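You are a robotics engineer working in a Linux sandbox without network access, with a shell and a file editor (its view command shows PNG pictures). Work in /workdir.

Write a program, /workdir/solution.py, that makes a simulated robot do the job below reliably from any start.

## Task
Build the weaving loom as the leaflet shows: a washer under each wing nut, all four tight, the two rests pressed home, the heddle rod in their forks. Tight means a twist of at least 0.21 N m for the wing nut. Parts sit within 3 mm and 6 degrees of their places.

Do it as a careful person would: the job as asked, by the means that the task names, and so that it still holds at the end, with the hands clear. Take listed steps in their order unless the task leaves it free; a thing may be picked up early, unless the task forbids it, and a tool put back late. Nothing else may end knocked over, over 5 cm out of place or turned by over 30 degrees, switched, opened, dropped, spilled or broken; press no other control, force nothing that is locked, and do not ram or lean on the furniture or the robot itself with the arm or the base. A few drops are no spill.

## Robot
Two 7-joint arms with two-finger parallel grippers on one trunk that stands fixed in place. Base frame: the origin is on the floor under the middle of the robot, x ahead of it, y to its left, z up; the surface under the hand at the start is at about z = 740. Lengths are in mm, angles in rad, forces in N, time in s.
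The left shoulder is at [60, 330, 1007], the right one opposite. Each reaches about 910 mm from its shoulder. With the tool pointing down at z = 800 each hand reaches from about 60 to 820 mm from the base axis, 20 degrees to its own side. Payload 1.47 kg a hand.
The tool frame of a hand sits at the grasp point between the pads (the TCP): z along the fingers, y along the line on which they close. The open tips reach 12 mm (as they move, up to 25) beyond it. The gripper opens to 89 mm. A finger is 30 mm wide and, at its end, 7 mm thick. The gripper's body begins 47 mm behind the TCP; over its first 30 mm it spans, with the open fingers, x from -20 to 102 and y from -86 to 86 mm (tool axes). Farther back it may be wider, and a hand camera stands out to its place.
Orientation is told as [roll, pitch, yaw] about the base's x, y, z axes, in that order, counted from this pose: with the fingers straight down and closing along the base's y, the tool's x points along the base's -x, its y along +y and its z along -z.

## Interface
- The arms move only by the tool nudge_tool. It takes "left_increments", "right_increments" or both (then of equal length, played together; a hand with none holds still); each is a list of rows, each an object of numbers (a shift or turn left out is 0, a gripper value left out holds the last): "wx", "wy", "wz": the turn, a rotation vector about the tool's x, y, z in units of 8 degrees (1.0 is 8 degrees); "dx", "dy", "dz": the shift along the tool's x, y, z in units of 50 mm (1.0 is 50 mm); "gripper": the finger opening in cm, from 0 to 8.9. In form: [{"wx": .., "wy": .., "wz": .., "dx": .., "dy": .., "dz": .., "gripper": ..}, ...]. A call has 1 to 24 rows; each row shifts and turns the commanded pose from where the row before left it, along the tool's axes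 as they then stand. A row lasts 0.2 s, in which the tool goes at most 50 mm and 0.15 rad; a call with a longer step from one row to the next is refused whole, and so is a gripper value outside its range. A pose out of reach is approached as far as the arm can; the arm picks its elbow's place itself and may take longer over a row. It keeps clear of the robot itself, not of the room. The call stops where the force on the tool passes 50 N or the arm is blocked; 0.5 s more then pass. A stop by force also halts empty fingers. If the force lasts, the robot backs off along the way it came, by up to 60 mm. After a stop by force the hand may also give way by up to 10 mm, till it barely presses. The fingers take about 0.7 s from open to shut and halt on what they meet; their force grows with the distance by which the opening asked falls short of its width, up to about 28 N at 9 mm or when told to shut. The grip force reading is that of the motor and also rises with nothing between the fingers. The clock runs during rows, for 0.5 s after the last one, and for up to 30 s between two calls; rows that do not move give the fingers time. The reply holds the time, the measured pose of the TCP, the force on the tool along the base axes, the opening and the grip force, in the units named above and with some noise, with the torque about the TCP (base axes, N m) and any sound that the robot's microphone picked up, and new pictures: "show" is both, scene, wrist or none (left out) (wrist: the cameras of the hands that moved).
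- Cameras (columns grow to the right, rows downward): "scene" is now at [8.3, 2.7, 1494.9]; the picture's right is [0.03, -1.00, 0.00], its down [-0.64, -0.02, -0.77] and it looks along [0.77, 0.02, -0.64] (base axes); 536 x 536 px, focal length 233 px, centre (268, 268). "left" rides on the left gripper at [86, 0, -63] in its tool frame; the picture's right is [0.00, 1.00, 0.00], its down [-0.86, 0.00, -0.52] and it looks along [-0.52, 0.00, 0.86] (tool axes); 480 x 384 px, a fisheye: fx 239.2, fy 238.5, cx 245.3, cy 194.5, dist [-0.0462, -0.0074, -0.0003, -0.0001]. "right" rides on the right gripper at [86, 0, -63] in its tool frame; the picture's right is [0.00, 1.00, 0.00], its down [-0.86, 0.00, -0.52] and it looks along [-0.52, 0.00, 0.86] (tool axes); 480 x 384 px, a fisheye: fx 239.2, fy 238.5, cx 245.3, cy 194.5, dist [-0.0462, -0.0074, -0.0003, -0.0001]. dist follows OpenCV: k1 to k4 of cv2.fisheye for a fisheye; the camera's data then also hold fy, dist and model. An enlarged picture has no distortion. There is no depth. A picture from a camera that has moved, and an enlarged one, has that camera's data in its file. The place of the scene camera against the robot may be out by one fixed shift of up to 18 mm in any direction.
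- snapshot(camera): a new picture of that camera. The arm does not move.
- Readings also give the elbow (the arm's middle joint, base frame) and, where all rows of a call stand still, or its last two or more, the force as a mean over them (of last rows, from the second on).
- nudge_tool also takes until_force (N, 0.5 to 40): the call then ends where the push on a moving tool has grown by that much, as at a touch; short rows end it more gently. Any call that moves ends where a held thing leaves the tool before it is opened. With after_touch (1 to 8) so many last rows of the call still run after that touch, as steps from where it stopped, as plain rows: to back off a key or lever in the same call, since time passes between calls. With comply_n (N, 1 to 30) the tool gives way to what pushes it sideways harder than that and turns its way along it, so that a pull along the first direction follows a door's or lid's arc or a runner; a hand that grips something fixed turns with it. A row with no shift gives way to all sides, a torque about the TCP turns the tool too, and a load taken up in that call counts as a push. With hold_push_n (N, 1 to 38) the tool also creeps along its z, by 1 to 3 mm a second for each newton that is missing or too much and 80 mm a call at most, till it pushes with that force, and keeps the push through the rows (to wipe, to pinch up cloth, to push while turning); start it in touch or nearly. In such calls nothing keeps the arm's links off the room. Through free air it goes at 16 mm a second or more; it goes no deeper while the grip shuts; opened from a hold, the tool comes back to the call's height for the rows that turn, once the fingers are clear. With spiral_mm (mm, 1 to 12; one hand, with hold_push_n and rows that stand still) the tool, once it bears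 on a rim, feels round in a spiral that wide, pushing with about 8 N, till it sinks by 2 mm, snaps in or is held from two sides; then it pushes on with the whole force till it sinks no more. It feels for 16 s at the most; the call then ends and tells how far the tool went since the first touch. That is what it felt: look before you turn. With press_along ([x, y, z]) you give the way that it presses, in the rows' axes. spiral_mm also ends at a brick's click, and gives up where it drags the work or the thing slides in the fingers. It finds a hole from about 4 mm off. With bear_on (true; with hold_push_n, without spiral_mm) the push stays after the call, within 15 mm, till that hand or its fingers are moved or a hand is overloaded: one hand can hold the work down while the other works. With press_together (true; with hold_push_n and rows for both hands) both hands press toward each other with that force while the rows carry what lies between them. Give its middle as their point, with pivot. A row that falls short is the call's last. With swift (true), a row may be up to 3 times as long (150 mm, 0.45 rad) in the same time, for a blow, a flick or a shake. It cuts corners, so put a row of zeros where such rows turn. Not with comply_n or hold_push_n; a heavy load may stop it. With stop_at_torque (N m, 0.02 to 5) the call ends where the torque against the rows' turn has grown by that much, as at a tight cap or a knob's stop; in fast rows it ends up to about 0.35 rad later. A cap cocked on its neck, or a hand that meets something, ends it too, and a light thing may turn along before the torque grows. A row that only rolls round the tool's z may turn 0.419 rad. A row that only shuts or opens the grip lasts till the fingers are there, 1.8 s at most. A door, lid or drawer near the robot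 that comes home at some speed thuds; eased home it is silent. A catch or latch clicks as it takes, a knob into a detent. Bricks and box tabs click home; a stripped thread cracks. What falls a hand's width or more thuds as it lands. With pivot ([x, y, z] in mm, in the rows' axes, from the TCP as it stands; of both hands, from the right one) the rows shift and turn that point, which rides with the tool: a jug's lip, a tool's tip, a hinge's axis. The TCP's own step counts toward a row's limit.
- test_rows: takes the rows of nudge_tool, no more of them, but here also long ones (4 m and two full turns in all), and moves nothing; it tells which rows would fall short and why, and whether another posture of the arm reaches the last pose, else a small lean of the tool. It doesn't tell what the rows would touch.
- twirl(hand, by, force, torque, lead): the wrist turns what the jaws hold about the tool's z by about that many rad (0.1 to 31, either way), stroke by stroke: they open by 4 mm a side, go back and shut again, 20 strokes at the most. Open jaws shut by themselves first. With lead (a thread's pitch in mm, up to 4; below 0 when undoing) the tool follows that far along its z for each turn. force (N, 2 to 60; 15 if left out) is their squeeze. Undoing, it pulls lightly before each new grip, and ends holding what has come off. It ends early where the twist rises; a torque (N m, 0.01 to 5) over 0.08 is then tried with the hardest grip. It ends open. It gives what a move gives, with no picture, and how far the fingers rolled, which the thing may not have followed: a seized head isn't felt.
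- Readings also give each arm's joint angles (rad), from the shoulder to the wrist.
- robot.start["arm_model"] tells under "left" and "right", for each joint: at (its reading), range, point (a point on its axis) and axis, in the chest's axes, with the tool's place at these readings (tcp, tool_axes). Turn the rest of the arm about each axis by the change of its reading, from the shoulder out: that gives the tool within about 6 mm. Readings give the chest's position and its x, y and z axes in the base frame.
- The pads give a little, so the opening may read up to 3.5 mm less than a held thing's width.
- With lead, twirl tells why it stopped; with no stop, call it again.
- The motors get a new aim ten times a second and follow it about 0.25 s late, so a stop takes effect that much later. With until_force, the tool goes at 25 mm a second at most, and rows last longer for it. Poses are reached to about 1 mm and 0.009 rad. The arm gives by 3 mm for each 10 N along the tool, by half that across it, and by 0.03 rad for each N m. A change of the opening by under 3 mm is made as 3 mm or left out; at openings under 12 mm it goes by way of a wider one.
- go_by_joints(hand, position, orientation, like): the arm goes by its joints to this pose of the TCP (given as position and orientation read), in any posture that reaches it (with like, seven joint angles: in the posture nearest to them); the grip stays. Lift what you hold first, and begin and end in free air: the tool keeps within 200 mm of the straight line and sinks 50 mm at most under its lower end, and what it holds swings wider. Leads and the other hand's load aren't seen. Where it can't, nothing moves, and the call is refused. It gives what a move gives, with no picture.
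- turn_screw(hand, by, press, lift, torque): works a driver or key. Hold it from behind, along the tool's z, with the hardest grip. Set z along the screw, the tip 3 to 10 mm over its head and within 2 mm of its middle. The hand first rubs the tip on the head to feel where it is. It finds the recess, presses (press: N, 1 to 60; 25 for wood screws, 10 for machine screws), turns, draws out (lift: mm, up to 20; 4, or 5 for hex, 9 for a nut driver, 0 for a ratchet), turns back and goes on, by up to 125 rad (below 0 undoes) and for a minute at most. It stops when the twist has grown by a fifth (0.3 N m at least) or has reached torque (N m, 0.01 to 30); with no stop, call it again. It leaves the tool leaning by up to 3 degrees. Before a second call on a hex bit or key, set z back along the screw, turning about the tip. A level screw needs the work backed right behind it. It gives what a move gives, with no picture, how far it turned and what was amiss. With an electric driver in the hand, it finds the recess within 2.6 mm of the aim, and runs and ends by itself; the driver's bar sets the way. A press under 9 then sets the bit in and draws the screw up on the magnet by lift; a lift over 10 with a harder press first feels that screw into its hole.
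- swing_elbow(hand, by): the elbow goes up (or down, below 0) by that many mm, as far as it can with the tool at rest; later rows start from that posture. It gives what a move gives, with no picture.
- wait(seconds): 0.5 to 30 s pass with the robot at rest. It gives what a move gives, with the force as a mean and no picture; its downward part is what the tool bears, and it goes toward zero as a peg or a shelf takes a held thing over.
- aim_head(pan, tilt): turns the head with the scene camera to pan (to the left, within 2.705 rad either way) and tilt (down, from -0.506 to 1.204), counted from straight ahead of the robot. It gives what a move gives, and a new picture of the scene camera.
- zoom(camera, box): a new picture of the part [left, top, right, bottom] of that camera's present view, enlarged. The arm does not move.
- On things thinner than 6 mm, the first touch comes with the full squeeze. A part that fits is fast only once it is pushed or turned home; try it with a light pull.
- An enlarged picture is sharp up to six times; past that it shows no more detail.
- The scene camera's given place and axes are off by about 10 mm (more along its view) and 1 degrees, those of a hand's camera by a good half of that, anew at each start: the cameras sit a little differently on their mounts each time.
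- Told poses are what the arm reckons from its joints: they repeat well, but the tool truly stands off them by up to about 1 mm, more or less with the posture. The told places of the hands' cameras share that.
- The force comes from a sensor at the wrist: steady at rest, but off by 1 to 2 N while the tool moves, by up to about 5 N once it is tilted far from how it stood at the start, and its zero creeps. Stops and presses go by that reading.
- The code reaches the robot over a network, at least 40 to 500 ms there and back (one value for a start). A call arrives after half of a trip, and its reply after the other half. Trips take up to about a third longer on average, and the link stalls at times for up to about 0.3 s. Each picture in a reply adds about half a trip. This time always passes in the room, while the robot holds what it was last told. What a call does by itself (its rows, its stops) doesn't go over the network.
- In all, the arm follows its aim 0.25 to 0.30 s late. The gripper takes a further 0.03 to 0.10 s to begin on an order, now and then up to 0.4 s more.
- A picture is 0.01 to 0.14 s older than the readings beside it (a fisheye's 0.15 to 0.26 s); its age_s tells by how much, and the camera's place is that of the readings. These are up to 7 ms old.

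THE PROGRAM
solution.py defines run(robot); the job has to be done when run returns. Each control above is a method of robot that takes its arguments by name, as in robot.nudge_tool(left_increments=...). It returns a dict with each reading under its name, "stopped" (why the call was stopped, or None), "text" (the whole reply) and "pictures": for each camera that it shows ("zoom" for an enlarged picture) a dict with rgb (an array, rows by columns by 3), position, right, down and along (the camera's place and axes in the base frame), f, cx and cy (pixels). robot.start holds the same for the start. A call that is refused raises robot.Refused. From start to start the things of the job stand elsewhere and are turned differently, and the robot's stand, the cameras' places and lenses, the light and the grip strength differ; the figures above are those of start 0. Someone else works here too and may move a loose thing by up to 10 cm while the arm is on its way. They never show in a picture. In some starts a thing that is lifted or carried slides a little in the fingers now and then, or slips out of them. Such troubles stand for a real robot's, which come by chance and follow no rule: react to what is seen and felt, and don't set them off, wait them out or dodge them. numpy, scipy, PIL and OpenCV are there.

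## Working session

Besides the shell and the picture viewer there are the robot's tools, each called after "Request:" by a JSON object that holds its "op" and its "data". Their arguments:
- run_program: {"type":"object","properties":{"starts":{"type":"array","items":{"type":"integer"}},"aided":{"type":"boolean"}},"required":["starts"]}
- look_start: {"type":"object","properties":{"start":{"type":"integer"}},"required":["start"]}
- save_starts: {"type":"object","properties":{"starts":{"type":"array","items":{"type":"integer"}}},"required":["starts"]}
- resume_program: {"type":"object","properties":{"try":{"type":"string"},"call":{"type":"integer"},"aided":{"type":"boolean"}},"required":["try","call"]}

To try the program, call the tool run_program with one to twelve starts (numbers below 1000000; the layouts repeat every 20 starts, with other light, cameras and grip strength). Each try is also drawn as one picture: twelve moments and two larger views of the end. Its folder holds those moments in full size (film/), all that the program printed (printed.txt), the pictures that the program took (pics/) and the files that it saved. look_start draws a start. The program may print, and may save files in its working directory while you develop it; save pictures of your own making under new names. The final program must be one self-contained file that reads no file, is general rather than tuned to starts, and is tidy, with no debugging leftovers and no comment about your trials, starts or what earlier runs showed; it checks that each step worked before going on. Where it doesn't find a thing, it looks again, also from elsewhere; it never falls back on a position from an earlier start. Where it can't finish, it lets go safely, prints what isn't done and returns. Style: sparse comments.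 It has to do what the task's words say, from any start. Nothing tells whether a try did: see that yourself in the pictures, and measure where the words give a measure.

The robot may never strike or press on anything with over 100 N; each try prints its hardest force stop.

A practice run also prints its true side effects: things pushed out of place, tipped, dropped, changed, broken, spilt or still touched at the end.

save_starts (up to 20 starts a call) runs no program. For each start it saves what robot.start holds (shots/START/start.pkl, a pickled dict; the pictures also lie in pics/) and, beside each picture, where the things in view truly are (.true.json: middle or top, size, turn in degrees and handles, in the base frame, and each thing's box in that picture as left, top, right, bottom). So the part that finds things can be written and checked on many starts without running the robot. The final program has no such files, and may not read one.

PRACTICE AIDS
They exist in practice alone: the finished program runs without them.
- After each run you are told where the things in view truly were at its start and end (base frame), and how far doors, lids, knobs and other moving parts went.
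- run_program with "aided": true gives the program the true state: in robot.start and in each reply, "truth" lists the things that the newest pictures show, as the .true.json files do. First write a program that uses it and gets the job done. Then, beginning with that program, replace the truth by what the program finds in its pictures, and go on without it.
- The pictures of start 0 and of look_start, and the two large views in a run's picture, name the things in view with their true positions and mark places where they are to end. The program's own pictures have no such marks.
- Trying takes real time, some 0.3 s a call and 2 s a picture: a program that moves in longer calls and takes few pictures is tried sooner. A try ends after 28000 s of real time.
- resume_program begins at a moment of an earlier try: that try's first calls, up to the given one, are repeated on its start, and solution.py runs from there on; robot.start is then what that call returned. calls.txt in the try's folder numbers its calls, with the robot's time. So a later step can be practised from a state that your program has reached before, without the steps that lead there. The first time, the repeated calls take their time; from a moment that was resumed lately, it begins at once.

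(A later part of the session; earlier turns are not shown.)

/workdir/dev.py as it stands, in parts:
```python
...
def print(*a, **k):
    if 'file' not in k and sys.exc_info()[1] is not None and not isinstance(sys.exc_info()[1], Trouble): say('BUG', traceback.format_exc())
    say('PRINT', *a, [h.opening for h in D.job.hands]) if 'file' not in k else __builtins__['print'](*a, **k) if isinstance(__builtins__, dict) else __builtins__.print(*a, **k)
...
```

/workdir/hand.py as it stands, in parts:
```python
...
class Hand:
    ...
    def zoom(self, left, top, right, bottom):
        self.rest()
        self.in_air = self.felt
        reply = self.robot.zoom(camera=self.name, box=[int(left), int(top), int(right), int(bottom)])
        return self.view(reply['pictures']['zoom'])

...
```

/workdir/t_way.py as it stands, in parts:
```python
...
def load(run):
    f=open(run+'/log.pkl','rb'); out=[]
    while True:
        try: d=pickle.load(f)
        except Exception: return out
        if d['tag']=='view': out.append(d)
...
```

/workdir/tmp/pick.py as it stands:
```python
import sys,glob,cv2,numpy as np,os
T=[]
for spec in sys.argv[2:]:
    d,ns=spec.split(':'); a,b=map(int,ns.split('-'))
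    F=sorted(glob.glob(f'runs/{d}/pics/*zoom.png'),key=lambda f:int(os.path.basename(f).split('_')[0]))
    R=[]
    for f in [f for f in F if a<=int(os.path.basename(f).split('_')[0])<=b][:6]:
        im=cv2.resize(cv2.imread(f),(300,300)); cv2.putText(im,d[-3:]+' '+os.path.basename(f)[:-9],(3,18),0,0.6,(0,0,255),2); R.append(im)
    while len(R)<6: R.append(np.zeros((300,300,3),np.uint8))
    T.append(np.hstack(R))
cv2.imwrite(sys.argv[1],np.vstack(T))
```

View /workdir/tmp/a.png

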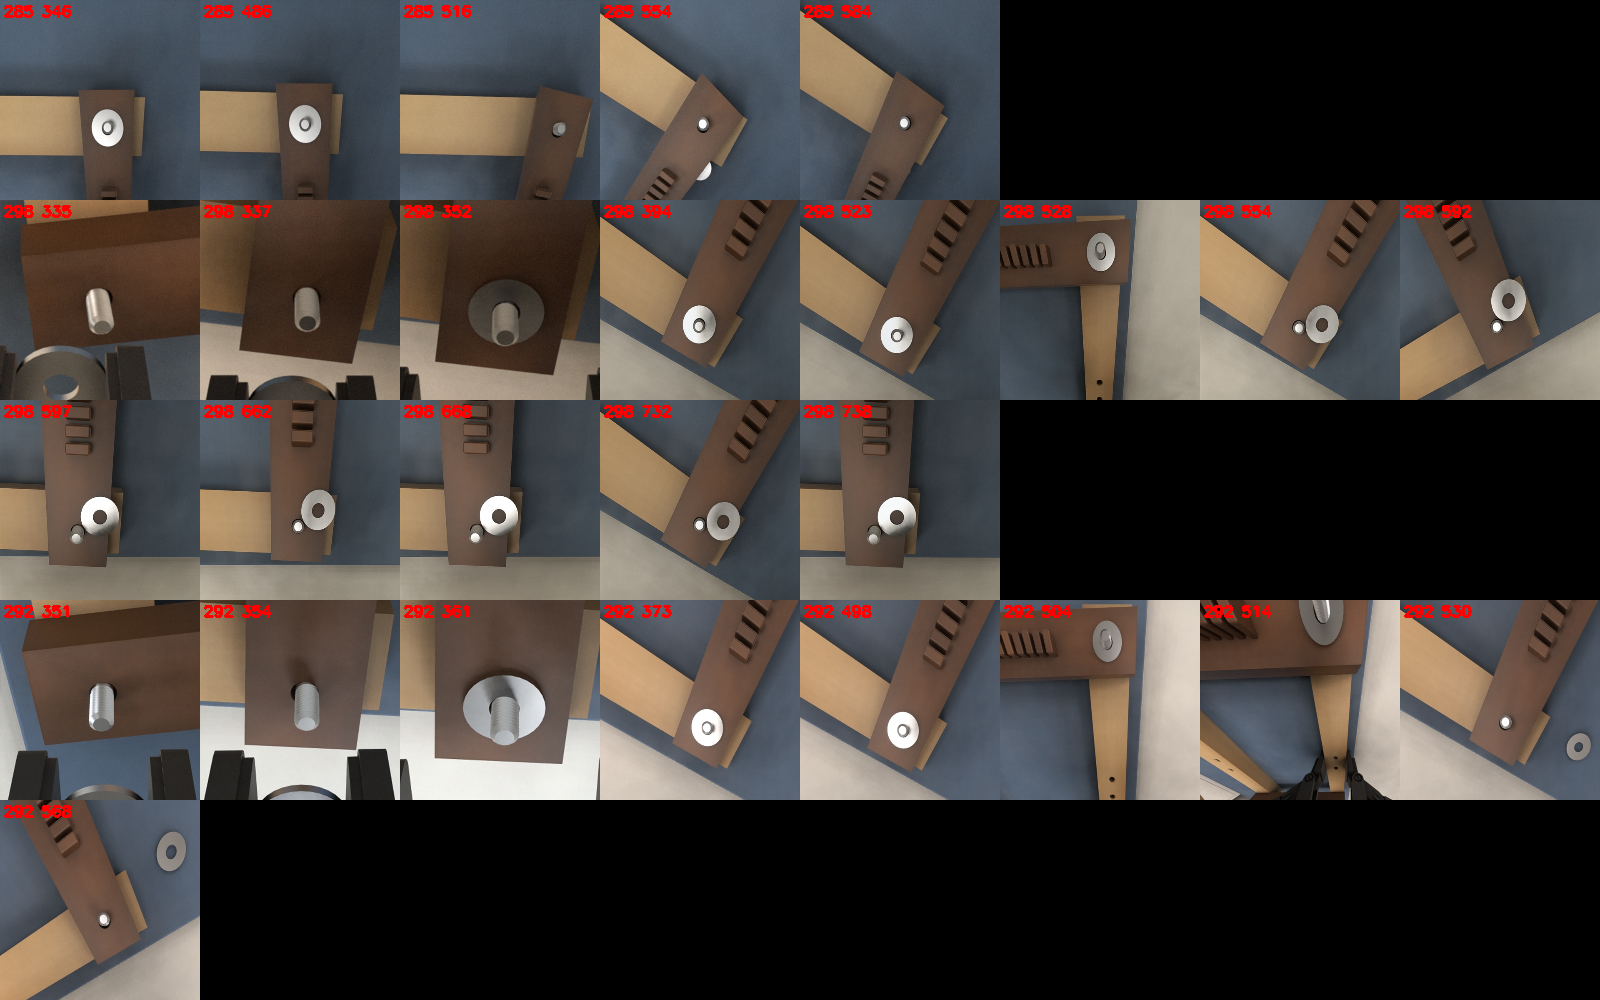

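```bash
cd /workdir; python3 tmp/pick.py tmp/a.png 034_start285:488-516 034_start298:525-552 034_start292:500-528; grep -n "def square" -A42 bak_r2/job.py; python3 - <<'E'
import glob,json,os,numpy as np
for d,a,b in ((285,484,520),(298,519,556),(292,494,532)):
    print(d)
    for f in sorted(glob.glob(f'runs/034_start{d}/pics/*zoom.json'),key=lambda f:int(os.path.basename(f).split('_')[0])):
        n=int(os.path.basename(f).split('_')[0]); j=json.load(open(f))
        if a<=n<=b: print('  ',n,j['position'],np.round(j['along'],2))
E
```

```text
263:    def square(self):
264-        if self.tight_nuts() and not self.out_of_reach():
265-            self.loosen_nuts()
266-            self.check()
267-        self.slide_rail()
268-
269-    def slide_rail(self):
270-        """Slides the near rail until the frame is square, or with the whole frame until that is within reach."""
271-        far, thing = (self.mounted(rail, side) for side in (0, 1))
272-        change = nearer_way(self.place(rail, 1), thing.T) @ inv(thing.T)
273-        if self.out_of_reach():
274-            change = self.first_site @ inv(self.site)
275-        elif self.framed():
276-            play = 1.5 * np.sign(self.shear()) * bool(self.bench.all(nut, built=True))
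277-            change = frame(p=(self.shear() + play) * self.site[:3, 1])
278-        self.checked = None
279-        self.slides[self.stage[0]] += 1
280-        carry = self.planner.carries(thing, thing.T, [(0, thing.T)], GRIPS[rail])
281-        carry = carry and self.approach(carry)
282-        if carry and self.clasp(carry):
283-            hand, start = carry.hand, thing.T
284-            self.regard(hand)
285-            tool = change @ carry.tool @ carry.grasp @ inv(hand.grasp)
286-            tool = frame(rz(yaw_of(tool @ inv(hand.pose))) @ hand.pose[:3, :3], np.r_[tool[:2, 3], hand.pose[2, 3]])
287-            hand.insist(hand.move(tool, step=1 + np.linalg.norm(tool - hand.pose) / 20, pause=1))
288-            hand.settle(tool, 0.3, STUD_X)
289-            self.let_go(hand, carry.release)
290-            if self.framed():
291-                moved = thing.T @ inv(start)
292-                across = self.site[:3, 0] * ((thing.T - start)[:3, 3] @ self.site[:3, 0])
293-                drawn = moved @ far.T if self.tight_nuts() else frame(moved[:3, :3] @ far.T[:3, :3], far.T[:3, 3] + across)
294-                self.follow_rails([drawn, thing.T])
295-
296-    def sight_stud(self, hand, corner, last):
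297-        """Measures a stud from two sides, turning the wrist in between and at last to that angle, and then the load."""
298-        top, views = self.stud_tops()[corner], []
299-        for angle in (last - 1.45 * np.sign(last), last):
300-            hand.insist(hand.follow(hand.wound(angle), pause=2))
301-            views.append(hand.look(top - 10 * UP, 24))
302-        self.refit(views, top)
303-        self.regard(hand)
304-        return views
305-
285
   484 [723.1, 339.4, 930.5] [-0.52 -0.   -0.85]
   486 [717.6, 103.7, 932.0] [-0.52 -0.   -0.85]
   488 [534.1, 105.9, 932.4] [-0.52 -0.   -0.85]
   490 [538.4, 340.7, 931.0] [-0.52 -0.   -0.85]
   493 [535.2, 135.4, 908.2] [ 0.01  0.52 -0.86]
   494 [535.2, 135.4, 908.2] [ 0.01  0.52 -0.86]
   502 [533.8, 135.6, 838.4] [ 0.01  0.52 -0.86]
   504 [533.8, 135.6, 838.4] [ 0.01  0.52 -0.86]
   514 [721.9, 337.5, 932.2] [-0.52  0.   -0.86]
   516 [715.7, 102.0, 932.4] [-0.52  0.   -0.86]
   518 [531.6, 108.5, 931.9] [-0.52  0.   -0.86]
   520 [537.6, 344.2, 931.1] [-0.52  0.   -0.86]
298
   521 [725.2, 119.2, 932.1] [-0.45 -0.25 -0.86]
   523 [540.5, 119.9, 931.7] [-0.45 -0.25 -0.86]
   525 [542.5, 354.8, 932.0] [-0.45 -0.25 -0.86]
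   528 [538.0, 149.3, 908.6] [ 0.02  0.52 -0.86]
   529 [538.0, 149.3, 908.6] [ 0.02  0.52 -0.86]
   536 [538.0, 150.7, 838.2] [ 0.02  0.52 -0.86]
   537 [538.1, 150.5, 837.8] [ 0.02  0.52 -0.86]
   550 [727.8, 353.2, 932.7] [-0.45 -0.24 -0.86]
   552 [718.3, 117.5, 931.0] [-0.45 -0.24 -0.86]
   554 [534.1, 126.3, 930.6] [-0.45 -0.24 -0.86]
   556 [543.6, 361.9, 931.9] [-0.45 -0.24 -0.86]
292
   494 [675.9, 221.3, 931.9] [-0.46 -0.25 -0.86]
   496 [675.0, -14.6, 931.4] [-0.46 -0.25 -0.86]
   498 [491.1, -14.4, 931.3] [-0.46 -0.25 -0.86]
   500 [491.3, 221.6, 931.6] [-0.46 -0.25 -0.86]
   503 [489.6, 15.8, 908.7] [ 0.01  0.52 -0.86]
   504 [489.6, 15.8, 908.7] [ 0.01  0.52 -0.86]
   513 [490.5, 15.1, 839.3] [ 0.01  0.52 -0.86]
   514 [490.5, 15.1, 839.4] [ 0.01  0.52 -0.86]
   526 [677.4, 221.1, 932.1] [-0.45 -0.25 -0.86]
   528 [671.0, -14.9, 932.6] [-0.45 -0.25 -0.86]
   530 [487.1, -9.2, 932.4] [-0.45 -0.25 -0.86]
   532 [493.6, 226.7, 932.3] [-0.45 -0.25 -0.86]
```

View /workdir/tmp/a.png

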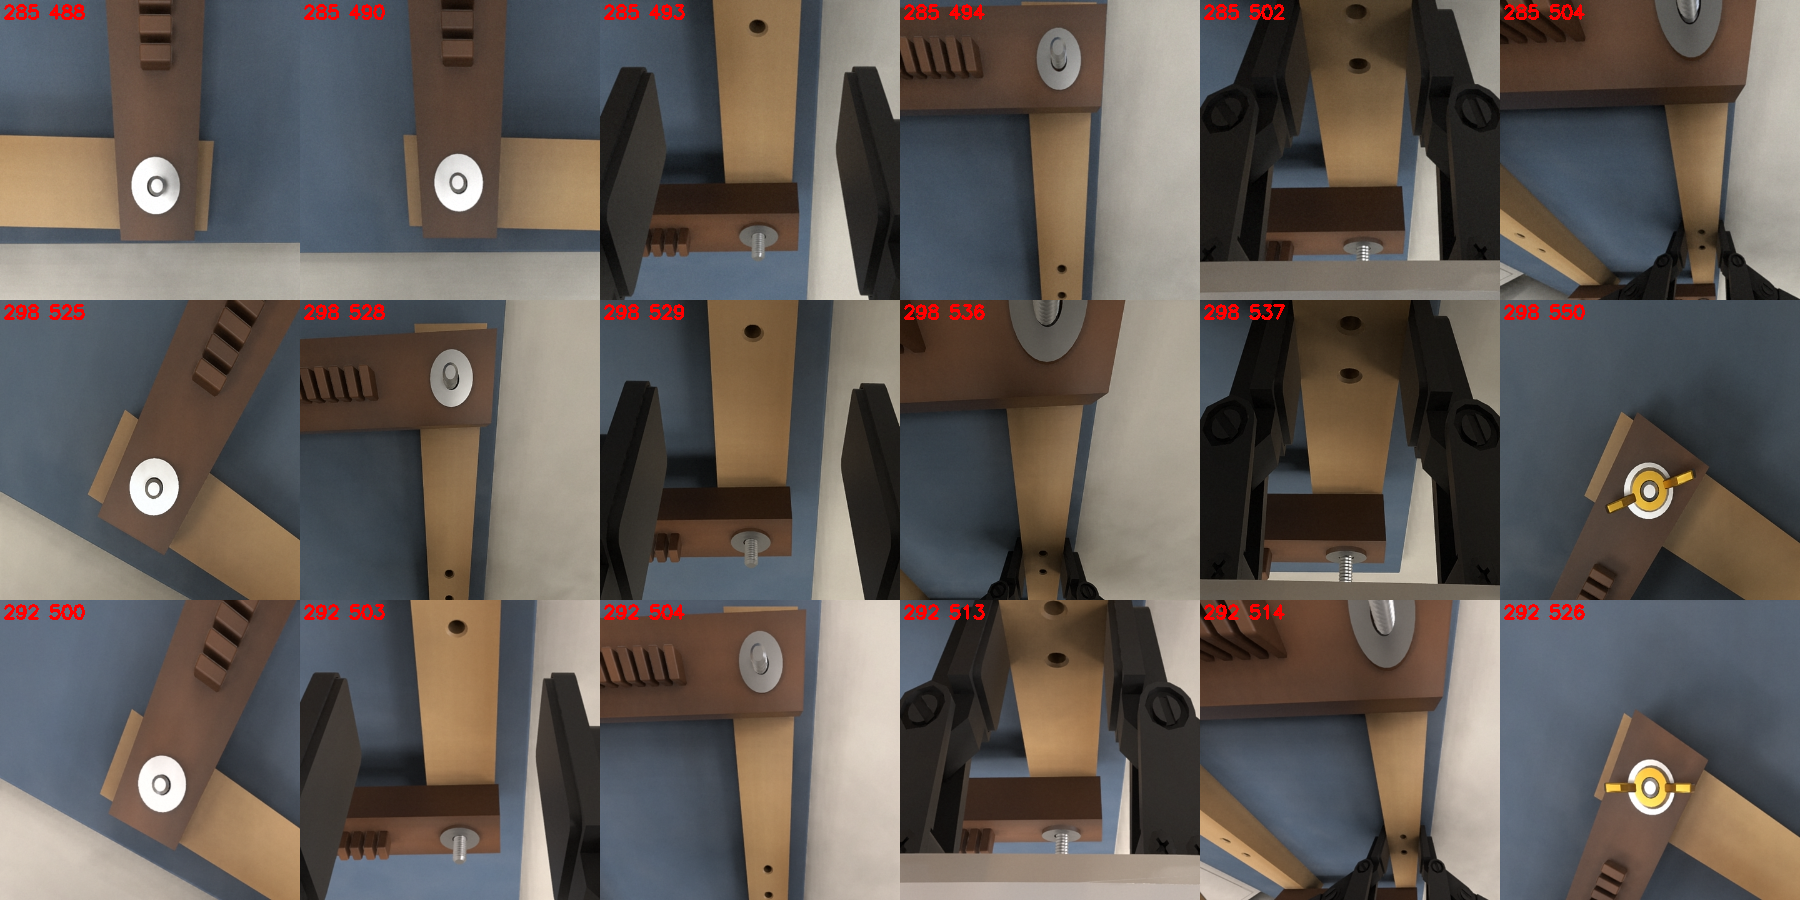

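```bash
cd /workdir; ls runs/029_start278; for d in runs/026_* runs/028_* runs/029_*; do f=$(ls $d/*.txt $d/*.log 2>/dev/null | grep -v -E 'calls|printed' | head -1); echo "$d: $(grep -E 'STEP (square|start_nut|put_washer|screw_on)|PRINT|thud' $f | sed -E 's/^ *([0-9]+)\.[0-9] #[0-9]+ */\1 /; s/STEP //; s/ r[0-9]+//; s/put_washer ([0-9])/w\1/; s/start_nut ([0-9])/n\1/; s/screw_on ([0-9])/s\1/' | cut -c1-38 | awk '{$1=""; printf "%s;", $0}' | sed 's/; /;/g' | cut -c1-330)"; done; grep -n -B3 -A3 -i thud runs/029_start278/*.log runs/029_start278/log* 2>/dev/null | cut -c1-260 | head -20
```

```text
calls.txt
dev.log
film
film.png
log.pkl
pics
printed.txt
solution.py
state_105.pkl
state_116.pkl
state_145.pkl
state_178.pkl
state_207.pkl
state_237.pkl
state_264.pkl
state_294.pkl
state_308.pkl
state_352.pkl
state_421.pkl
state_48.pkl
state_79.pkl
runs/026_start220:  w0;w2;w1;PRINT a washer has slipped out of;w1;PRINT a washer is not where it was;w1;w3;PRINT a washer is not where it was;w3;PRINT there is no way to take a wa;w3;PRINT there is no way to take a w;w3;PRINT there is no way to take a w;w3;PRINT there is no way to take a w;w3;PRINT there is no way to take a w;w3;PRINT there is no 
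runs/026_start222:  w0;w2;w1;w3;n0;n0;PRINT the wings of a nut are not b;n0;PRINT a wing nut is not where it w;n0;PRINT a wing nut is not where it w;n0;PRINT a wing nut is not where it w;square;n0;PRINT a wing nut is not where it w;n0;PRINT a wing nut is not where it w;n0;PRINT a wing nut is not where it w;
runs/026_start223:  PRINT a rail has slipped out of the;PRINT a rail has slipped out of th;w0;w2;w1;w3;n0;n0;square;PRINT the frame is not where it wa;square;PRINT the frame is not where it wa;w0;PRINT a washer is missing [88.9, 8;w0;PRINT a washer is missing [88.9, 8;w0;PRINT a washer is missing [88.9, 8;s0;square;PRINT a wing nut is not in its p
runs/026_start224:  PRINT the board is not in sight [89;PRINT the board is not in sight [89;PRINT the board is not in sight [89;PRINT the board is not in sight [89;PRINT the board is not in sight [89;PRINT the board is not in sight [89;PRINT the board is not in sight [89;
runs/026_start226:  w0;w2;w1;w3;n0;n0;square;PRINT a wing nut is not in its pla;s0;n1;n1;PRINT a wing nut has slipped out;n1;n1;PRINT the wings of a nut are not;n1;PRINT a wing nut is not where it;n1;PRINT a wing nut is not where it;n1;PRINT a wing nut is not where it;n1;PRINT a wing nut is not where it;n1;PRINT a wing nut is not where it;
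runs/026_start227:  w0;w2;w1;w3;square;n0;n0;PRINT the wings of a nut are not b;n0;PRINT a wing nut is not where it w;n0;PRINT a wing nut is not where it w;n0;PRINT a wing nut is not where it w;n0;n0;PRINT the left hand was stopped: s;square;n0;PRINT a wing nut is not where it;n0;PRINT a wing nut has slipped out;PRINT the left hand was stopped:;
runs/026_start228:  w0;w2;w1;w3;square;n0;n0;square;PRINT a wing nut is not in its pla;square;s0;n1;PRINT a wing nut is not where it w;n1;n1;n2;n2;PRINT the frame is not where it w;n2;n3;n3;PRINT the frame is not where it w;n3;PRINT the frame is not where it w;
runs/026_start231:  PRINT a rail has slipped out of th;w0;w2;w1;w3;PRINT a washer does not go onto it;square;w0;w3;PRINT there is no way to take a wa;w3;PRINT there is no way to take a wa;w3;PRINT a washer is missing [88.4, 8;square;w3;PRINT there is no way to take a w;w3;PRINT a washer is not where it wa;w3;PRINT there is no way to take a w;
runs/026_start232:  w0;w2;w1;w3;n0;PRINT a wing nut has slipped out o;n0;n0;square;PRINT a wing nut is not in its pla;square;s0;square;PRINT a wing nut is not in its pl;square;n0;PRINT a wing nut has slipped out;PRINT the frame is not in sight [;PRINT the frame is not where it w;PRINT the frame is not where it w;PRINT the frame is not in sight [;P
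runs/026_start235:  w0;w2;w1;w3;square;n0;PRINT a wing nut is not where it w;n0;n0;square;s0;n1;PRINT it found no way there;nothi;square;PRINT the frame is not where it w;s0;square;s0;n1;PRINT it found no way there;noth;n1;PRINT a wing nut has slipped out;n1;n1;n2;n2;PRINT a wing nut has slipped out;n2;n2;n3;n3;square;PRINT the frame is not where 
runs/026_start237:  PRINT a rail has slipped out of the;PRINT the left hand was stopped: st;PRINT a rail is not where it was [;w0;w2;w1;w3;n0;PRINT the right hand was stopped:;n0;PRINT a wing nut has slipped out o;n0;n0;PRINT the wings of a nut are not b;w0;PRINT there is no way to take a w;s0;PRINT the wings of a nut are not;w0;PRINT there is no 
runs/026_start238:  w0;w2;w1;w3;n0;n0;PRINT the wings of a nut are not b;square;n0;PRINT a wing nut is not where it w;s0;PRINT the wings of a nut are not;s0;n1;n1;n2;n2;n3;n3;PRINT the frame is not where it w;n3;
runs/028_start240:  square;PRINT a beam has slipped out of th;w0;w2;w1;w3;n0;PRINT a wing nut has slipped out o;n0;n0;square;square;s0;n1;n1;n2;PRINT a wing nut has slipped out;n2;n2;n3;n3;PRINT the frame is not where it w;PRINT the frame is not where it w;PRINT The loom is built. [88.8, 8;
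runs/028_start242:  w0;w2;w1;w3;n0;n0;square;s0;n1;n1;n2;n2;n3;n3;PRINT The loom is built. [88.8, 6;
runs/028_start243:  w0;w2;w1;w3;PRINT a washer is not where it was;w3;PRINT a washer is not where it was;w3;PRINT a washer is not where it was;w3;PRINT a washer is not where it was;w3;PRINT a washer is not where it was;w3;square;n0;n0;square;square;s0;n1;n1;n2;n2;n3;PRINT a wing nut could not be tak;square;PRINT the frame is not where it w;square;
runs/028_start244:  PRINT a rail is not where it was [4;w0;w2;w1;w3;n0;n0;PRINT a wing nut has slid in the f;n0;PRINT a wing nut has slid in the f;n0;s0;n1;PRINT a wing nut has slipped out;n1;n1;n2;n2;n3;PRINT a wing nut is missing [42.0;n3;n3;PRINT a rest has slipped out of t;
runs/028_start247:  PRINT a beam has slipped out of th;PRINT a beam is missing [88.9, 88.;w0;PRINT the washer is not to be seen;w0;PRINT the washer is not to be seen;w0;w2;PRINT the washer is not to be seen;w2;w1;PRINT the washer is not to be seen;w1;PRINT the washer is not to be seen;w1;PRINT the washer is not to be seen;w1;PRINT the washer is no
runs/028_start248:  PRINT a rail is not where it was [4;w0;w2;w1;w3;n0;n0;square;square;square;s0;n1;PRINT a wing nut has slipped out;n1;n1;n2;n2;n3;n3;
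runs/028_start251:  PRINT a rail is not where it was [4;w0;w2;w1;w3;n0;n0;square;s0;n1;PRINT a wing nut has slipped out o;square;s0;n1;n1;n2;PRINT the rest is not to be seen;n2;PRINT the rest is not to be seen;n2;PRINT the rest is not to be seen;n2;PRINT the rest is not to be seen;n2;PRINT the rest is not to be seen;n2;PRINT the rest is not to be 
runs/028_start253:  square;w0;w2;w1;w3;n0;n0;square;s0;n1;n1;PRINT a wing nut has slid in the f;n1;n2;n2;n3;n3;PRINT a rest has slipped out of t;PRINT The loom is built. [88.5, 8;
runs/028_start256:  w0;w2;w1;w3;n0;n0;square;s0;n1;n1;n2;n2;n3;PRINT a wing nut has slipped out;n3;PRINT a rest is not where it was;PRINT The loom is built. [88.8, 4;
runs/028_start257:  w0;w2;w1;w3;n0;n0;square;s0;n1;n1;PRINT a wing nut has slipped out o;n1;PRINT the right hand cannot reach;n1;PRINT the left hand cannot reach [;n1;PRINT the left hand cannot reach [;n1;PRINT the left hand cannot reach;n1;PRINT the left hand cannot reach;n1;PRINT the left hand cannot reach;n1;PRINT the left hand cannot reach;n1;
runs/028_start910:  PRINT a washer lies flat and canno;PRINT a washer lies flat and canno;PRINT a washer lies flat and canno;PRINT a washer lies flat and canno;
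runs/028_start915:  PRINT a washer is not where it was;PRINT a washer is not where it was;PRINT a washer lies flat and canno;PRINT a washer is not where it was;
runs/029_start261:  square;PRINT a beam has slipped out of th;w0;w2;w1;w3;n0;n0;square;PRINT a washer is not in its place;square;w3;PRINT a washer is not where it wa;w3;PRINT a washer lies flat and cann;w3;PRINT a washer is missing [88.8,;w3;PRINT a washer is not where it wa;w3;PRINT a washer lies flat and cann;w3;PRINT a washer is missing [88.8,;
runs/029_start263:  w0;w2;w1;w3;n0;n0;square;square;s0;n1;n1;n2;n2;n3;PRINT the wing nut is not to be s;n3;n3;PRINT it found no way there;noth;PRINT The loom is built. [88.7, 6;
runs/029_start264:  PRINT a beam has slipped out of th;w0;w2;w1;w3;n0;n0;square;s0;n1;n1;n2;PRINT a wing nut has slipped out;n2;n2;n3;n3;PRINT The loom is built. [88.8, 2;
runs/029_start266:  PRINT a rail has slipped out of th;w0;w2;w1;w3;n0;n0;square;s0;n1;n1;PRINT a wing nut has slipped out o;n1;n2;PRINT a wing nut has slipped out;n2;n3;n3;PRINT it found no way there;noth;PRINT it found no way there;noth;PRINT it found no way there;noth;PRINT it found no way there;noth;PRINT it found no way there;noth;PRINT it fou
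runs/029_start267:  w0;w2;w1;w3;n0;n0;square;s0;n1;n1;n2;PRINT a wing nut has slipped out;n2;n2;n3;n3;PRINT The loom is built. [88.8, 2;
runs/029_start268:  w0;w2;w1;w3;n0;n0;square;s0;n1;n1;n2;n2;n3;n3;PRINT The loom is built. [88.4, 4;
runs/029_start269:  w0;w2;w1;w3;n0;n0;square;s0;n1;n1;n2;n2;n3;n3;PRINT it found no way there;noth;PRINT it found no way there;noth;PRINT it found no way there;noth;PRINT it found no way there;noth;PRINT it found no way there;noth;PRINT it found no way there;noth;PRINT it found no way there;noth;PRINT it found no way there;noth;PRINT it found no w
runs/029_start271:  PRINT a beam has slipped out of the;w0;w2;w1;w3;n0;PRINT a wing nut has slipped out o;n0;PRINT a wing nut has slipped out o;n0;n0;square;s0;n1;n1;n2;n2;n3;n3;PRINT The loom is built. [88.8, 4;
runs/029_start274:  w0;w2;w1;w3;n0;n0;PRINT a wing nut is not where it w;n0;square;square;s0;n1;n1;n2;n2;n3;PRINT a wing nut is missing [42.0;n3;n3;PRINT it found no way there;noth;PRINT it found no way there;noth;PRINT The loom is built. [29.1, 8;
runs/029_start277:  PRINT a rail is not where it was [;PRINT a beam is not in its place [;w0;w2;w1;w3;n0;n0;square;square;s0;square;s0;n1;n1;PRINT a wing nut is not where it;n1;PRINT a washer is not in its plac;PRINT the right hand cannot reach;s1;n2;n2;n3;n3;PRINT it found no way there;noth;PRINT The loom is built. [88.4, 4;
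runs/029_start278:  w0;w2;w1;w3;n0;n0;! nudge_tool None | heard: thud q;PRINT the frame is not where it wa;square;PRINT a rail is not where it was [;square;PRINT a rail is not where it was [;square;PRINT a rail is not where it was [;square;PRINT a rail is not where it was [;square;PRINT a rail is not where it was [;square;PRINT a rail is not where
runs/029_start935:  PRINT a washer is not where it was;PRINT a washer is not where it was;PRINT a washer is not where it was;PRINT a washer is not where it was;
runs/029_start278/dev.log-147- 523.3 #376 regard v112 l w 2.9 [-1.4  0.  34.9] yaw 0.3 tilt 178.8 d [-0.5 -0.1 -0.6 -1.2 -0.3 -0.4] met 0.77
runs/029_start278/dev.log-148- 523.3 #376 gauge v111 washer 0 met 0.93 [-0.3 -0.4  0.3]
runs/029_start278/dev.log-149- 532.0 #381 lower -0.61 miss [-0.68  0.07] F [-0.3 -0.1 -0.5] w 2.9
runs/029_start278/dev.log:150: 569.4 #394   ! nudge_tool None | heard: thud q 
runs/029_start278/dev.log-151- 650.0 #418   ! nudge_tool stopped in row 3 (left hand): the torque grew by the amount asked; the commanded pose is now the measured one |  q 
runs/029_start278/dev.log-152- 650.0 #418    hold_push_n=4 stop_at_torque=0.11 [729.8 355.7 823.1] aim [0. 0. 0.] w 2.9 F [-0.4  0.   0.6] M -0.11 J7 1.478
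runs/029_start278/dev.log-153- 654.6 #421 STEP check r3268
```

```bash
cd /workdir; python3 - <<'E'
import glob,json,os,numpy as np
for d in sorted(glob.glob('runs/034_*')):
    out=[]
    for f in sorted(glob.glob(f'{d}/pics/*zoom.json'),key=lambda f:int(os.path.basename(f).split('_')[0])):
        n=int(os.path.basename(f).split('_')[0]); j=json.load(open(f))
        if j['position'][2]<850 and n>150: out.append((n,np.round(j['position']).astype(int).tolist()))
    print(d,out[::2])
E
python3 tmp/pick.py tmp/a.png 034_start285:514-520 034_start298:550-556 034_start292:526-532; sed -n 470,500p runs/034_start298/calls.txt | awk '{printf "%s:%s%s ", $1,$2,substr($4,1,1)}'; cat dev.py | head -80
```

```text
runs/034_start280 [(589, [533, 136, 840]), (618, [532, 142, 841]), (1163, [740, -252, 840]), (1244, [406, 227, 822])]
runs/034_start281 [(160, [492, 288, 841]), (538, [490, 291, 842]), (721, [464, -81, 838]), (967, [540, 194, 838])]
runs/034_start282 []
runs/034_start285 [(502, [534, 136, 838]), (569, [534, 140, 839])]
runs/034_start286 [(627, [497, 185, 839]), (898, [405, 142, 826]), (1038, [665, -157, 842]), (1167, [403, 88, 830]), (1242, [437, 104, 833])]
runs/034_start290 []
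runs/034_start292 [(513, [490, 15, 839]), (665, [534, -292, 843]), (1258, [720, -429, 825])]
runs/034_start293 [(158, [493, 283, 840]), (196, [495, 282, 840]), (708, [494, 283, 841]), (1123, [521, 17, 829]), (1203, [367, 203, 821])]
runs/034_start295 [(661, [464, -85, 827]), (1024, [542, 203, 840]), (1158, [362, 206, 821])]
runs/034_start296 [(189, [491, 136, 842]), (540, [491, 135, 841]), (1037, [524, 21, 832])]
runs/034_start298 [(536, [538, 151, 838])]
runs/034_start299 [(472, [529, -174, 848]), (793, [529, 116, 840]), (821, [527, 122, 839]), (1039, [478, -86, 843]), (1593, [504, -69, 832]), (1659, [392, 201, 823])]
470:744.3z 471:746.6n 472:746.9z 473:749.3n 474:749.6z 475:755.0g 476:756.4n 477:756.6z 478:757.0z 479:758.7n 480:759.8n 481:761.0n 482:762.1n 483:765.0n 484:766.3n 485:766.6z 486:767.0z 487:769.5n 488:771.5n 489:772.7n 490:773.8n 491:775.0n 492:777.0n 493:779.2n 494:780.4n 495:783.4g 496:784.8n 497:786.2n 498:786.5z 499:789.0n 500:789.3z import pickle, os, time, traceback, functools, sys, io
np.set_printoptions(precision=2, suppress=True, linewidth=200)
_LOG = open('dev.log', 'w')
_PKL = open('log.pkl', 'wb')
class D: real = 15500; limit = 3900; verbose = False; met = fitmet = best = 0; truth = []; job = None; calls = 0; views = 0; depth = 0; t0 = time.time()
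def now(): return D.job.state['time_s'] if D.job else 0
def say(*a):
    print(f'{now():6.1f} #{D.calls}' + ' ' * D.depth, *a, file=_LOG, flush=True)
import re as _re
START = int(_re.search(r'start(\d+)', os.getcwd()).group(1)) if _re.search(r'start(\d+)', os.getcwd()) else -1
def six(T):
    return np.r_[T[:3,3], Rot.from_matrix(T[:3,:3]).as_rotvec()*100]
def pose_text(T):
    return f'{T[:3,3].round(1)} yaw {np.degrees(np.arctan2(T[1,0],T[0,0])):.1f} tilt {np.degrees(np.arccos(np.clip(T[2,2],-1,1))):.1f}'
def brief(a):
    if isinstance(a, Thing): return f'<{a.kind.name} {pose_text(a.T)}>'
    if isinstance(a, (Hand, Kind)): return a.name
    if isinstance(a, Carry):
        e = a.goal @ inv(a.grasp); lean = lambda T: np.degrees(np.arcsin(T[2,0])).round()
        return f'<{a.thing.middle.round()} {a.hand.name} c{a.cost:.1f} w{a.grip.width:.0f}+{a.opening-a.grip.width:.0f} p{lean(a.tool):.0f}/r{np.degrees(np.arcsin(a.tool[2,1])):.0f}->p{lean(e):.0f} {a.goal[:3,3].round()}>'
    if isinstance(a, np.ndarray): return str(a[:3,3].round(1)) if a.shape == (4,4) else str(a.round(2).tolist()) if a.size < 10 else '..'
    if isinstance(a, tuple): return '(' + ' '.join(map(brief, a)) + ')'
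    if isinstance(a, (list, View, dict)): return '..'
    if isinstance(a, float): return f'{a:.2f}'
    return str(a) if not hasattr(a, '__dict__') else ''
def rep(h, tag=''):
    say(tag, h.pose[:3,3], 'aim', (h.aim-h.pose)[:3,3].round(1), 'w', h.opening, 'F', h.reading('wrist_force'), 'M', h.reading('ft_torque')[2], 'J7', h.joints[6])
def trace(cls, name, after=None, quiet=False):
    f = getattr(cls, name)
    @functools.wraps(f)
    def g(self, *a, **k):
        if not quiet: say(name, *map(brief, a)); D.depth += 1
        t = time.process_time()
        try: r = f(self, *a, **k)
        finally: D.depth -= not quiet
        if after: after(self, r, *a, **k)
        elif quiet: say(name, *map(brief, a), '->', brief(r), f'{time.process_time()-t:.1f}s')
        return r
    setattr(cls, name, g)
def world():
    return [(t.kind.name, t.T.copy(), t.built and (t.slot, t.offset, t.fast)) for t in D.job.bench.things] if D.job and D.job.bench else []
def _zoomed(h, v, *a):
    v.id = D.views; D.views += 1
    pickle.dump(dict(tag='view', id=v.id, hand=h.name, jpg=cv2.imencode('.png', v.rgb)[1], T=v.T, told=v.told, f=v.f, c=v.c, k=v.k, cast=v.cast, tool=v.tool, opening=h.opening, time=now(), world=world()), _PKL); _PKL.flush()
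def keep_world(tag):
    pickle.dump(dict(tag='world', why=tag, id=D.views, world=world(), fix={h.name:(h.fix,h.cast,h.mount) for h in D.job.hands}), _PKL); _PKL.flush()
trace(Hand, 'zoom', _zoomed, True)
def _called(h, r, control, **k):
    extra = [l for l in h.state['text'].split('\n') if not _re.match(r'(time_s|left_|right_|chest|head pan|\w+ joints allow|stopped in)', l) and l.strip() and not _re.search(r'stops so far|^hardest', l)]
    if r or extra: say('  !', control, r, '|', ' '.join(extra)[:260], 'q', h.joints.round(1).tolist() if 'lean' in str(r) or 'block' in str(r) else '')
    if 'hold_push_n' in k and (r or 'stop_at_torque' not in k) or D.verbose: rep(h, '   ' + ' '.join(f'{a}={b}' for a, b in k.items() if 'incr' not in a))
trace(Hand, 'call', _called, True)
trace(Loom, 'caught', lambda s, r, h: say('caught', r, h.felt, h.in_air), True)
trace(Loom, 'grip_anew', lambda s, r, h, p: say('regrip', r, (h.pose[:3,3]-p).round(1), h.opening) if r or D.verbose or np.abs(h.pose[:3,3]-p).max() > 1.2 else None, True)
_wring0 = Hand.wring
def _wring(h, push, rolls):
    notes, p = [], h.pose
    def told():
        for r in rolls:
            notes.append(f'{h.borne.round(2).tolist()} +{r:.2f}'); yield r
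        notes.append(str(h.borne.round(2).tolist()))
    try: return _wring0(h, push, told())
    finally: say('wring', h.name[0], p[:3,3].round(), *notes, 'end', h.borne[:3].round(1), (h.pose-p)[:3,3].round(1))
Hand.wring = _wring
_rub0 = Hand.rub
def _rub(h, push, by):
    p, notes, m = h.pose, [], h.move
    def move(*a, **k):
        r = m(*a, **k); notes.append(str(h.borne[:3].round(1).tolist()) + f'z{h.pose[2,3]-p[2,3]:.1f}'); return r
    h.move = move
    try: return _rub0(h, push, by)
    finally: del h.move; say('rub', h.name[0], p[:3,3].round(1), by.round(1), *notes, 'went', (h.pose-p)[:3,3].round(1))
Hand.rub = _rub
_flat0 = Loom.find_flat
def _flat(s, h, t):
    before = t.T.copy(); B = s.bench.board.copy()
    try: return _flat0(s, h, t)
    finally:
        d = t.T[:3, 0]; edge = s.bench.solid(t.middle - 2.5 * UP + np.arange(0, 300, 0.1)[:, None] * d, [t]).argmin() / 10
        say('flat', f'v{D.views-1}', t.middle.round(1), 'd', (t.T - before)[:3, 3].round(1), 'edge', edge, 'board', (s.bench.board - B)[:2, 3].round(1), f'met {D.met:.2f}'); keep_world('flat')
```

View /workdir/tmp/a.png

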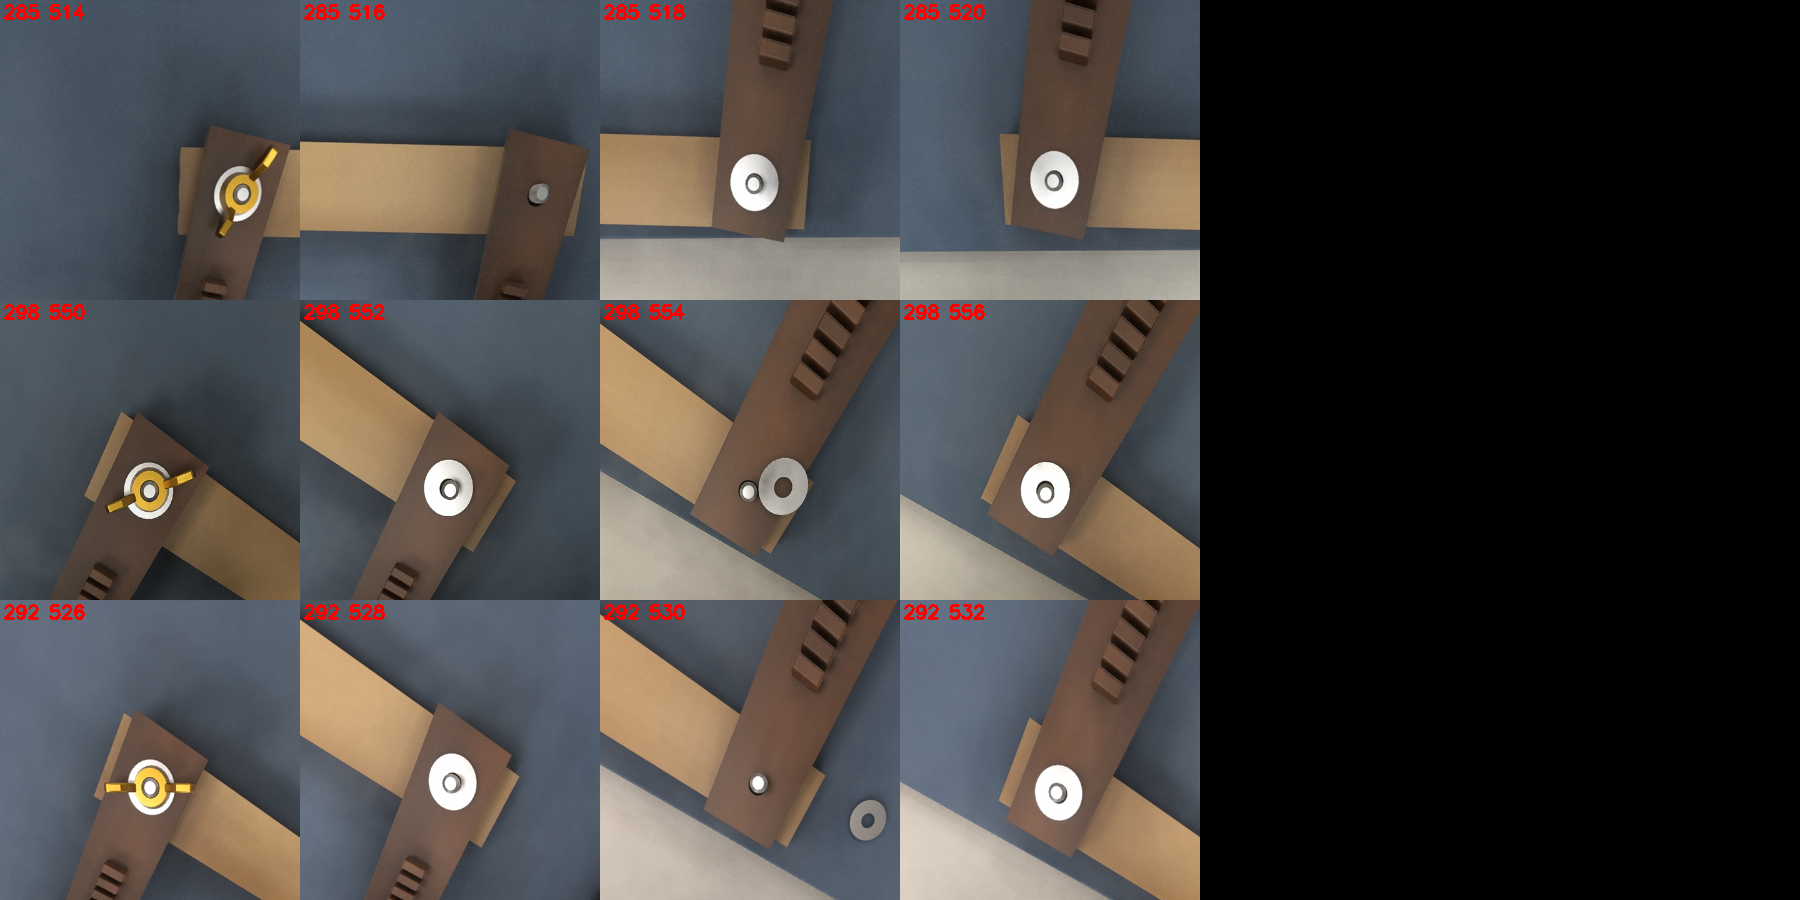

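```bash
cd /workdir; for f in job.py work.py plan.py hand.py bench.py see.py parts.py geom.py; do diff bak_r2/$f $f | grep -E '^[<>]' | grep -v -E 'drag|corner\b.*cells' | cut -c1-190 | head -0; done; diff <(sed -n '/def put_washer/,/def start_nut/p' bak_r2/job.py) <(sed -n '/def put_washer/,/def start_nut/p' job.py); diff <(sed -n '/def lower/,/def put(/p' bak_r2/work.py) <(sed -n '/def lower/,/def put(/p' work.py); diff <(sed -n '1,/def free_places/p' bak_r2/plan.py) <(sed -n '1,/def free_places/p' plan.py); diff bak_r2/parts.py parts.py; diff bak_r2/geom.py geom.py; diff <(sed -n '/def refit/,/def covered/p' bak_r2/job.py) <(sed -n '/def refit/,/def covered/p' job.py); sed -n '/def push/,/def drags_to_corner/p' plan.py | tail -32; grep -h -E -A12 'STEP put_washer' runs/029_start26[3478]/dev.log | grep -E 'lower' | tail -1; grep -h -A60 'STEP put_washer 2' runs/029_start263/dev.log | sed -n 1,16p | cut -c1-200
```

```text
75c75
<                 hand.shift(4.5 * unit((carry.thing.middle - hand.pose[:3, 3]) * [1, 1, 0]), step=0.7, until_force=3)
---
>                 hand.shift(6 * unit((carry.thing.middle - hand.pose[:3, 3]) * [1, 1, 0]), step=0.7, until_force=3)
5c5,6
< PAD_HALF, PAD_INSET, INSIDE_EDGE = 14.5, 1.4, 3.0
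---
> PAD_HALF, PAD_INSET = 14.5, 1.4
> INSIDE_EDGE, INSIDE_CORNER = 1.3, 3.2
39c40,41
<         tips = tips[np.abs(tips[:, 1]) > width / 2 + 3]
---
>         tips = np.vstack([tips[np.abs(tips[:, 1]) > width / 2 + 3], box(range(-9, 10, 3), both(width / 2 + 4)[1:], [tip_depth(width)]),
>                           box((-PAD_HALF, PAD_HALF), both(width / 2 + 1.7)[1:], [tip_depth(width) - 2.5])])
63c65
< OVER_EDGE = Grip(Y, 16, [(0, 0, 0.8)], [3.0], aside=(21.6, -21.6), slack=16)
---
> OVER_EDGE = Grip(Y, 16, [(0, 0, 0.8)], [3.0], aside=(21.0,), slack=16)
68c70
<     washer: [Grip(Y, 18.06, [(0, 0, 0.8)], [3.0, 2.3], both(0.12, 0.25, 0.38, 0.5)), OVER_EDGE],
---
>     washer: [Grip(Y, 18.06, [(0, 0, 0.8)], [3.0, 2.3], both(0.12, 0.25, 0.38, 0.5))],
83c85
<         clear = (tools[:, 2, 2] < -0.22) & ((tools[:, 2, :3] @ grip.lows.T - grip.heights).min(1) + tools[:, 2, 3] >= TABLE_Z)
---
>         clear = (tools[:, 2, 2] < -0.22) & ((tools[:, 2, :3] @ grip.lows.T - grip.heights).min(1) + tools[:, 2, 3] >= TABLE_Z - 9 * (grip is OVER_EDGE))
115c117
<                        + [(600 - np.abs(centres[low, 1] - self.bench.board[1, 3]) - radii[low]).min()])
---
>                        + [(600 + centres[low, 1] - self.bench.board[1, 3] - radii[low]).min()])
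120c122
<                 + 0.05 * np.abs(q - LIKED).sum() + 1.2 * tried + cramped)
---
>                 + 1.5 * ramp(-q[5], 0.4, 0.8) + 0.05 * np.abs(q - LIKED).sum() + 1.2 * tried + cramped)
3c3
< TABLE_Z, BOARD_Z = 740.0, 749.0
---
> TABLE_Z, BOARD_Z, TABLE_LEFT = 740.0, 749.0, 600.0
42c42
< STRIP_Y = -245.0
---
> STRIP_Y, STRIP_H = -245.0, 8.0
45c45
<                  + [box((-145, 85), (STRIP_Y - 4.75, STRIP_Y + 4.75), (0, 8))],
---
>                  + [box((-145, 85), (STRIP_Y - 4.75, STRIP_Y + 4.75), (0, STRIP_H))],
61c61,62
< WASHER = Shape([lathe([(9.03, 0), (9.03, WASHER_H)], n=24)], [(ring(3.33, WASHER_H, n=24), UP)])
---
> WASHER = Shape([lathe([(9.03, 0), (9.03, WASHER_H)], n=24)], [(ring(3.33, WASHER_H, n=24), UP)],
>                only=lambda P, outline: P[:, 2] > WASHER_H - 0.1)
4c4
< from scipy.spatial import ConvexHull
---
> from scipy.spatial import ConvexHull, cKDTree
        for (cost, d, length, thing), quarter, aside in product(sorted(slides, key=lambda s: s[0]), range(4), both(5, 10)):
            cost += abs(aside) / (20, 10)[quarter % 2 == 0] + 0.3 * (quarter % 2 == 0)
            if best and cost > best[0] - 0.3:
                continue
            R, points = pointing(np.arctan2(d[1], d[0]) + quarter * np.pi / 2), thing.points[::3]
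            line = thing.middle + aside * np.cross(UP, d) + np.arange(-70, length + 1, 2.0)[:, None] * d
            floor = self.bench.ground((line[15:, None] + sole @ R.T).reshape(-1, 3), 2).max()
            tools = frames(R, line * [1, 1, 0] + (floor + 0.8 + tip_depth(0)) * UP)
            gaps = np.array([distance(boxes, apply(inv(T), points)) for T in tools[:36]])
            k = (gaps < 0).argmax()
            touch = shifted(tools[k - 1], gaps[k - 1] * d)
            for strain, hand in self.strokes(thing, shifted(touch, -5 * d), d, length + 5, floor + 0.5) if k >= 3 else ():
                if best is None or cost + strain < best[0]:
                    best = cost + strain, thing, hand, touch, d, length
        return best

    def strokes(self, thing, start, d, length, floor):
        """The strain for each hand that can go so far with shut fingers, clear of all that stands higher than the floor."""
        stroke = np.array([shifted(start, s * d) for s in np.linspace(0, length, int(abs(length) / 8) + 2)])
        hands = [hand for hand in self.hands if hand.arm.slack(stroke).min() > 7]
        others = self.surroundings(thing, thing.middle + length / 2 * d) if hands else None
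        if hands and all(distance(hand_boxes(0), apply(inv(T), others[others[:, 2] > floor])) >= 2 for T in stroke):
            for hand in hands:
                strains = [self.strain(hand, T) for T in (stroke[0], stroke[-1])]
                if None not in strains:
                    yield max(strains), hand

    def on_corner(self, side):
        """The pose of a washer whose rim overhangs a near corner of the board on two sides."""
        return self.bench.board @ frame(heading([-1, side, 0]), [INSIDE_CORNER - 180, side * (440 - INSIDE_CORNER), 0])

    def drags_to_corner(self, thing):
 365.2 #287 lower -0.74 miss [-0.07  0.17] F [-0.2 -0.3 -0.3] w 18.0
 317.4 #212 STEP put_washer 2 r1220
 317.4 #212 first_carry .. .. .. -> (<[570. -75. 757.] left c0.8 w18+14 p0/r-0->p-0 [545. 358. 789.]> True) 0.9s
 323.5 #216 inspect v74 l <washer [570.2 -75.3 757.1] yaw -0.1 tilt 0.0> d [ 0.4  0.1  1.1 -0.   0.  -0. ] met 0.82
 323.5 #216 clasp <[570. -75. 758.] left c0.3 w18+14 p0/r0->p0 [545. 358. 789.]>
 330.9 #220  lower -0.20 miss [-0.12 -0.55] F [ 0.2 -0.1 -0.3] w 32.0
 332.2 #221  grip 9.1 18.0
 334.5 #223 regard v75 l w 18.0 [-1.1 -0.  22.4] yaw -0.6 tilt 179.9 d [-1.2  0.1 -0.2  0.3  0.2  0.3] met 0.93
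 344.8 #230 refit v76 [-0.2 -0.6  0. ] 0.2 met 0.61
 344.8 #231 regard v78 l w 18.0 [-1.1  0.  22.4] yaw -0.1 tilt 179.9 d [-0.  -0.   0.   0.  -0.1 -0.9] met 0.89
 356.0 #237 lower -0.83 miss [0.04 0.12] F [ 0.4  0.  -0.6] w 18.0
 359.5 #240 gauge v79 washer 2 met 0.41 [-0.6 -0.1  0.3]
 359.5 #240 STEP put_washer 1 r1541
 359.5 #240 first_carry .. .. .. -> (<[690. -76. 757.] left c3.0 w18+14 p14/r-0->p14 [730. 121. 790.]> True) 2.7s
 368.2 #244 inspect v80 l <washer [689.9 -75.3 757.2] yaw -0.1 tilt 0.0> d [-0.4  0.2  1.2  0.   0.  -0. ] met 0.81
 368.2 #244 clasp <[690. -75. 758.] left c2.5 w18+14 p14/r-0->p14 [730. 121. 790.]>
 373.7 #246  lower -0.66 miss [0.07 0.23] F [ 0.5 -0.4 -0.1] w 32.0
```

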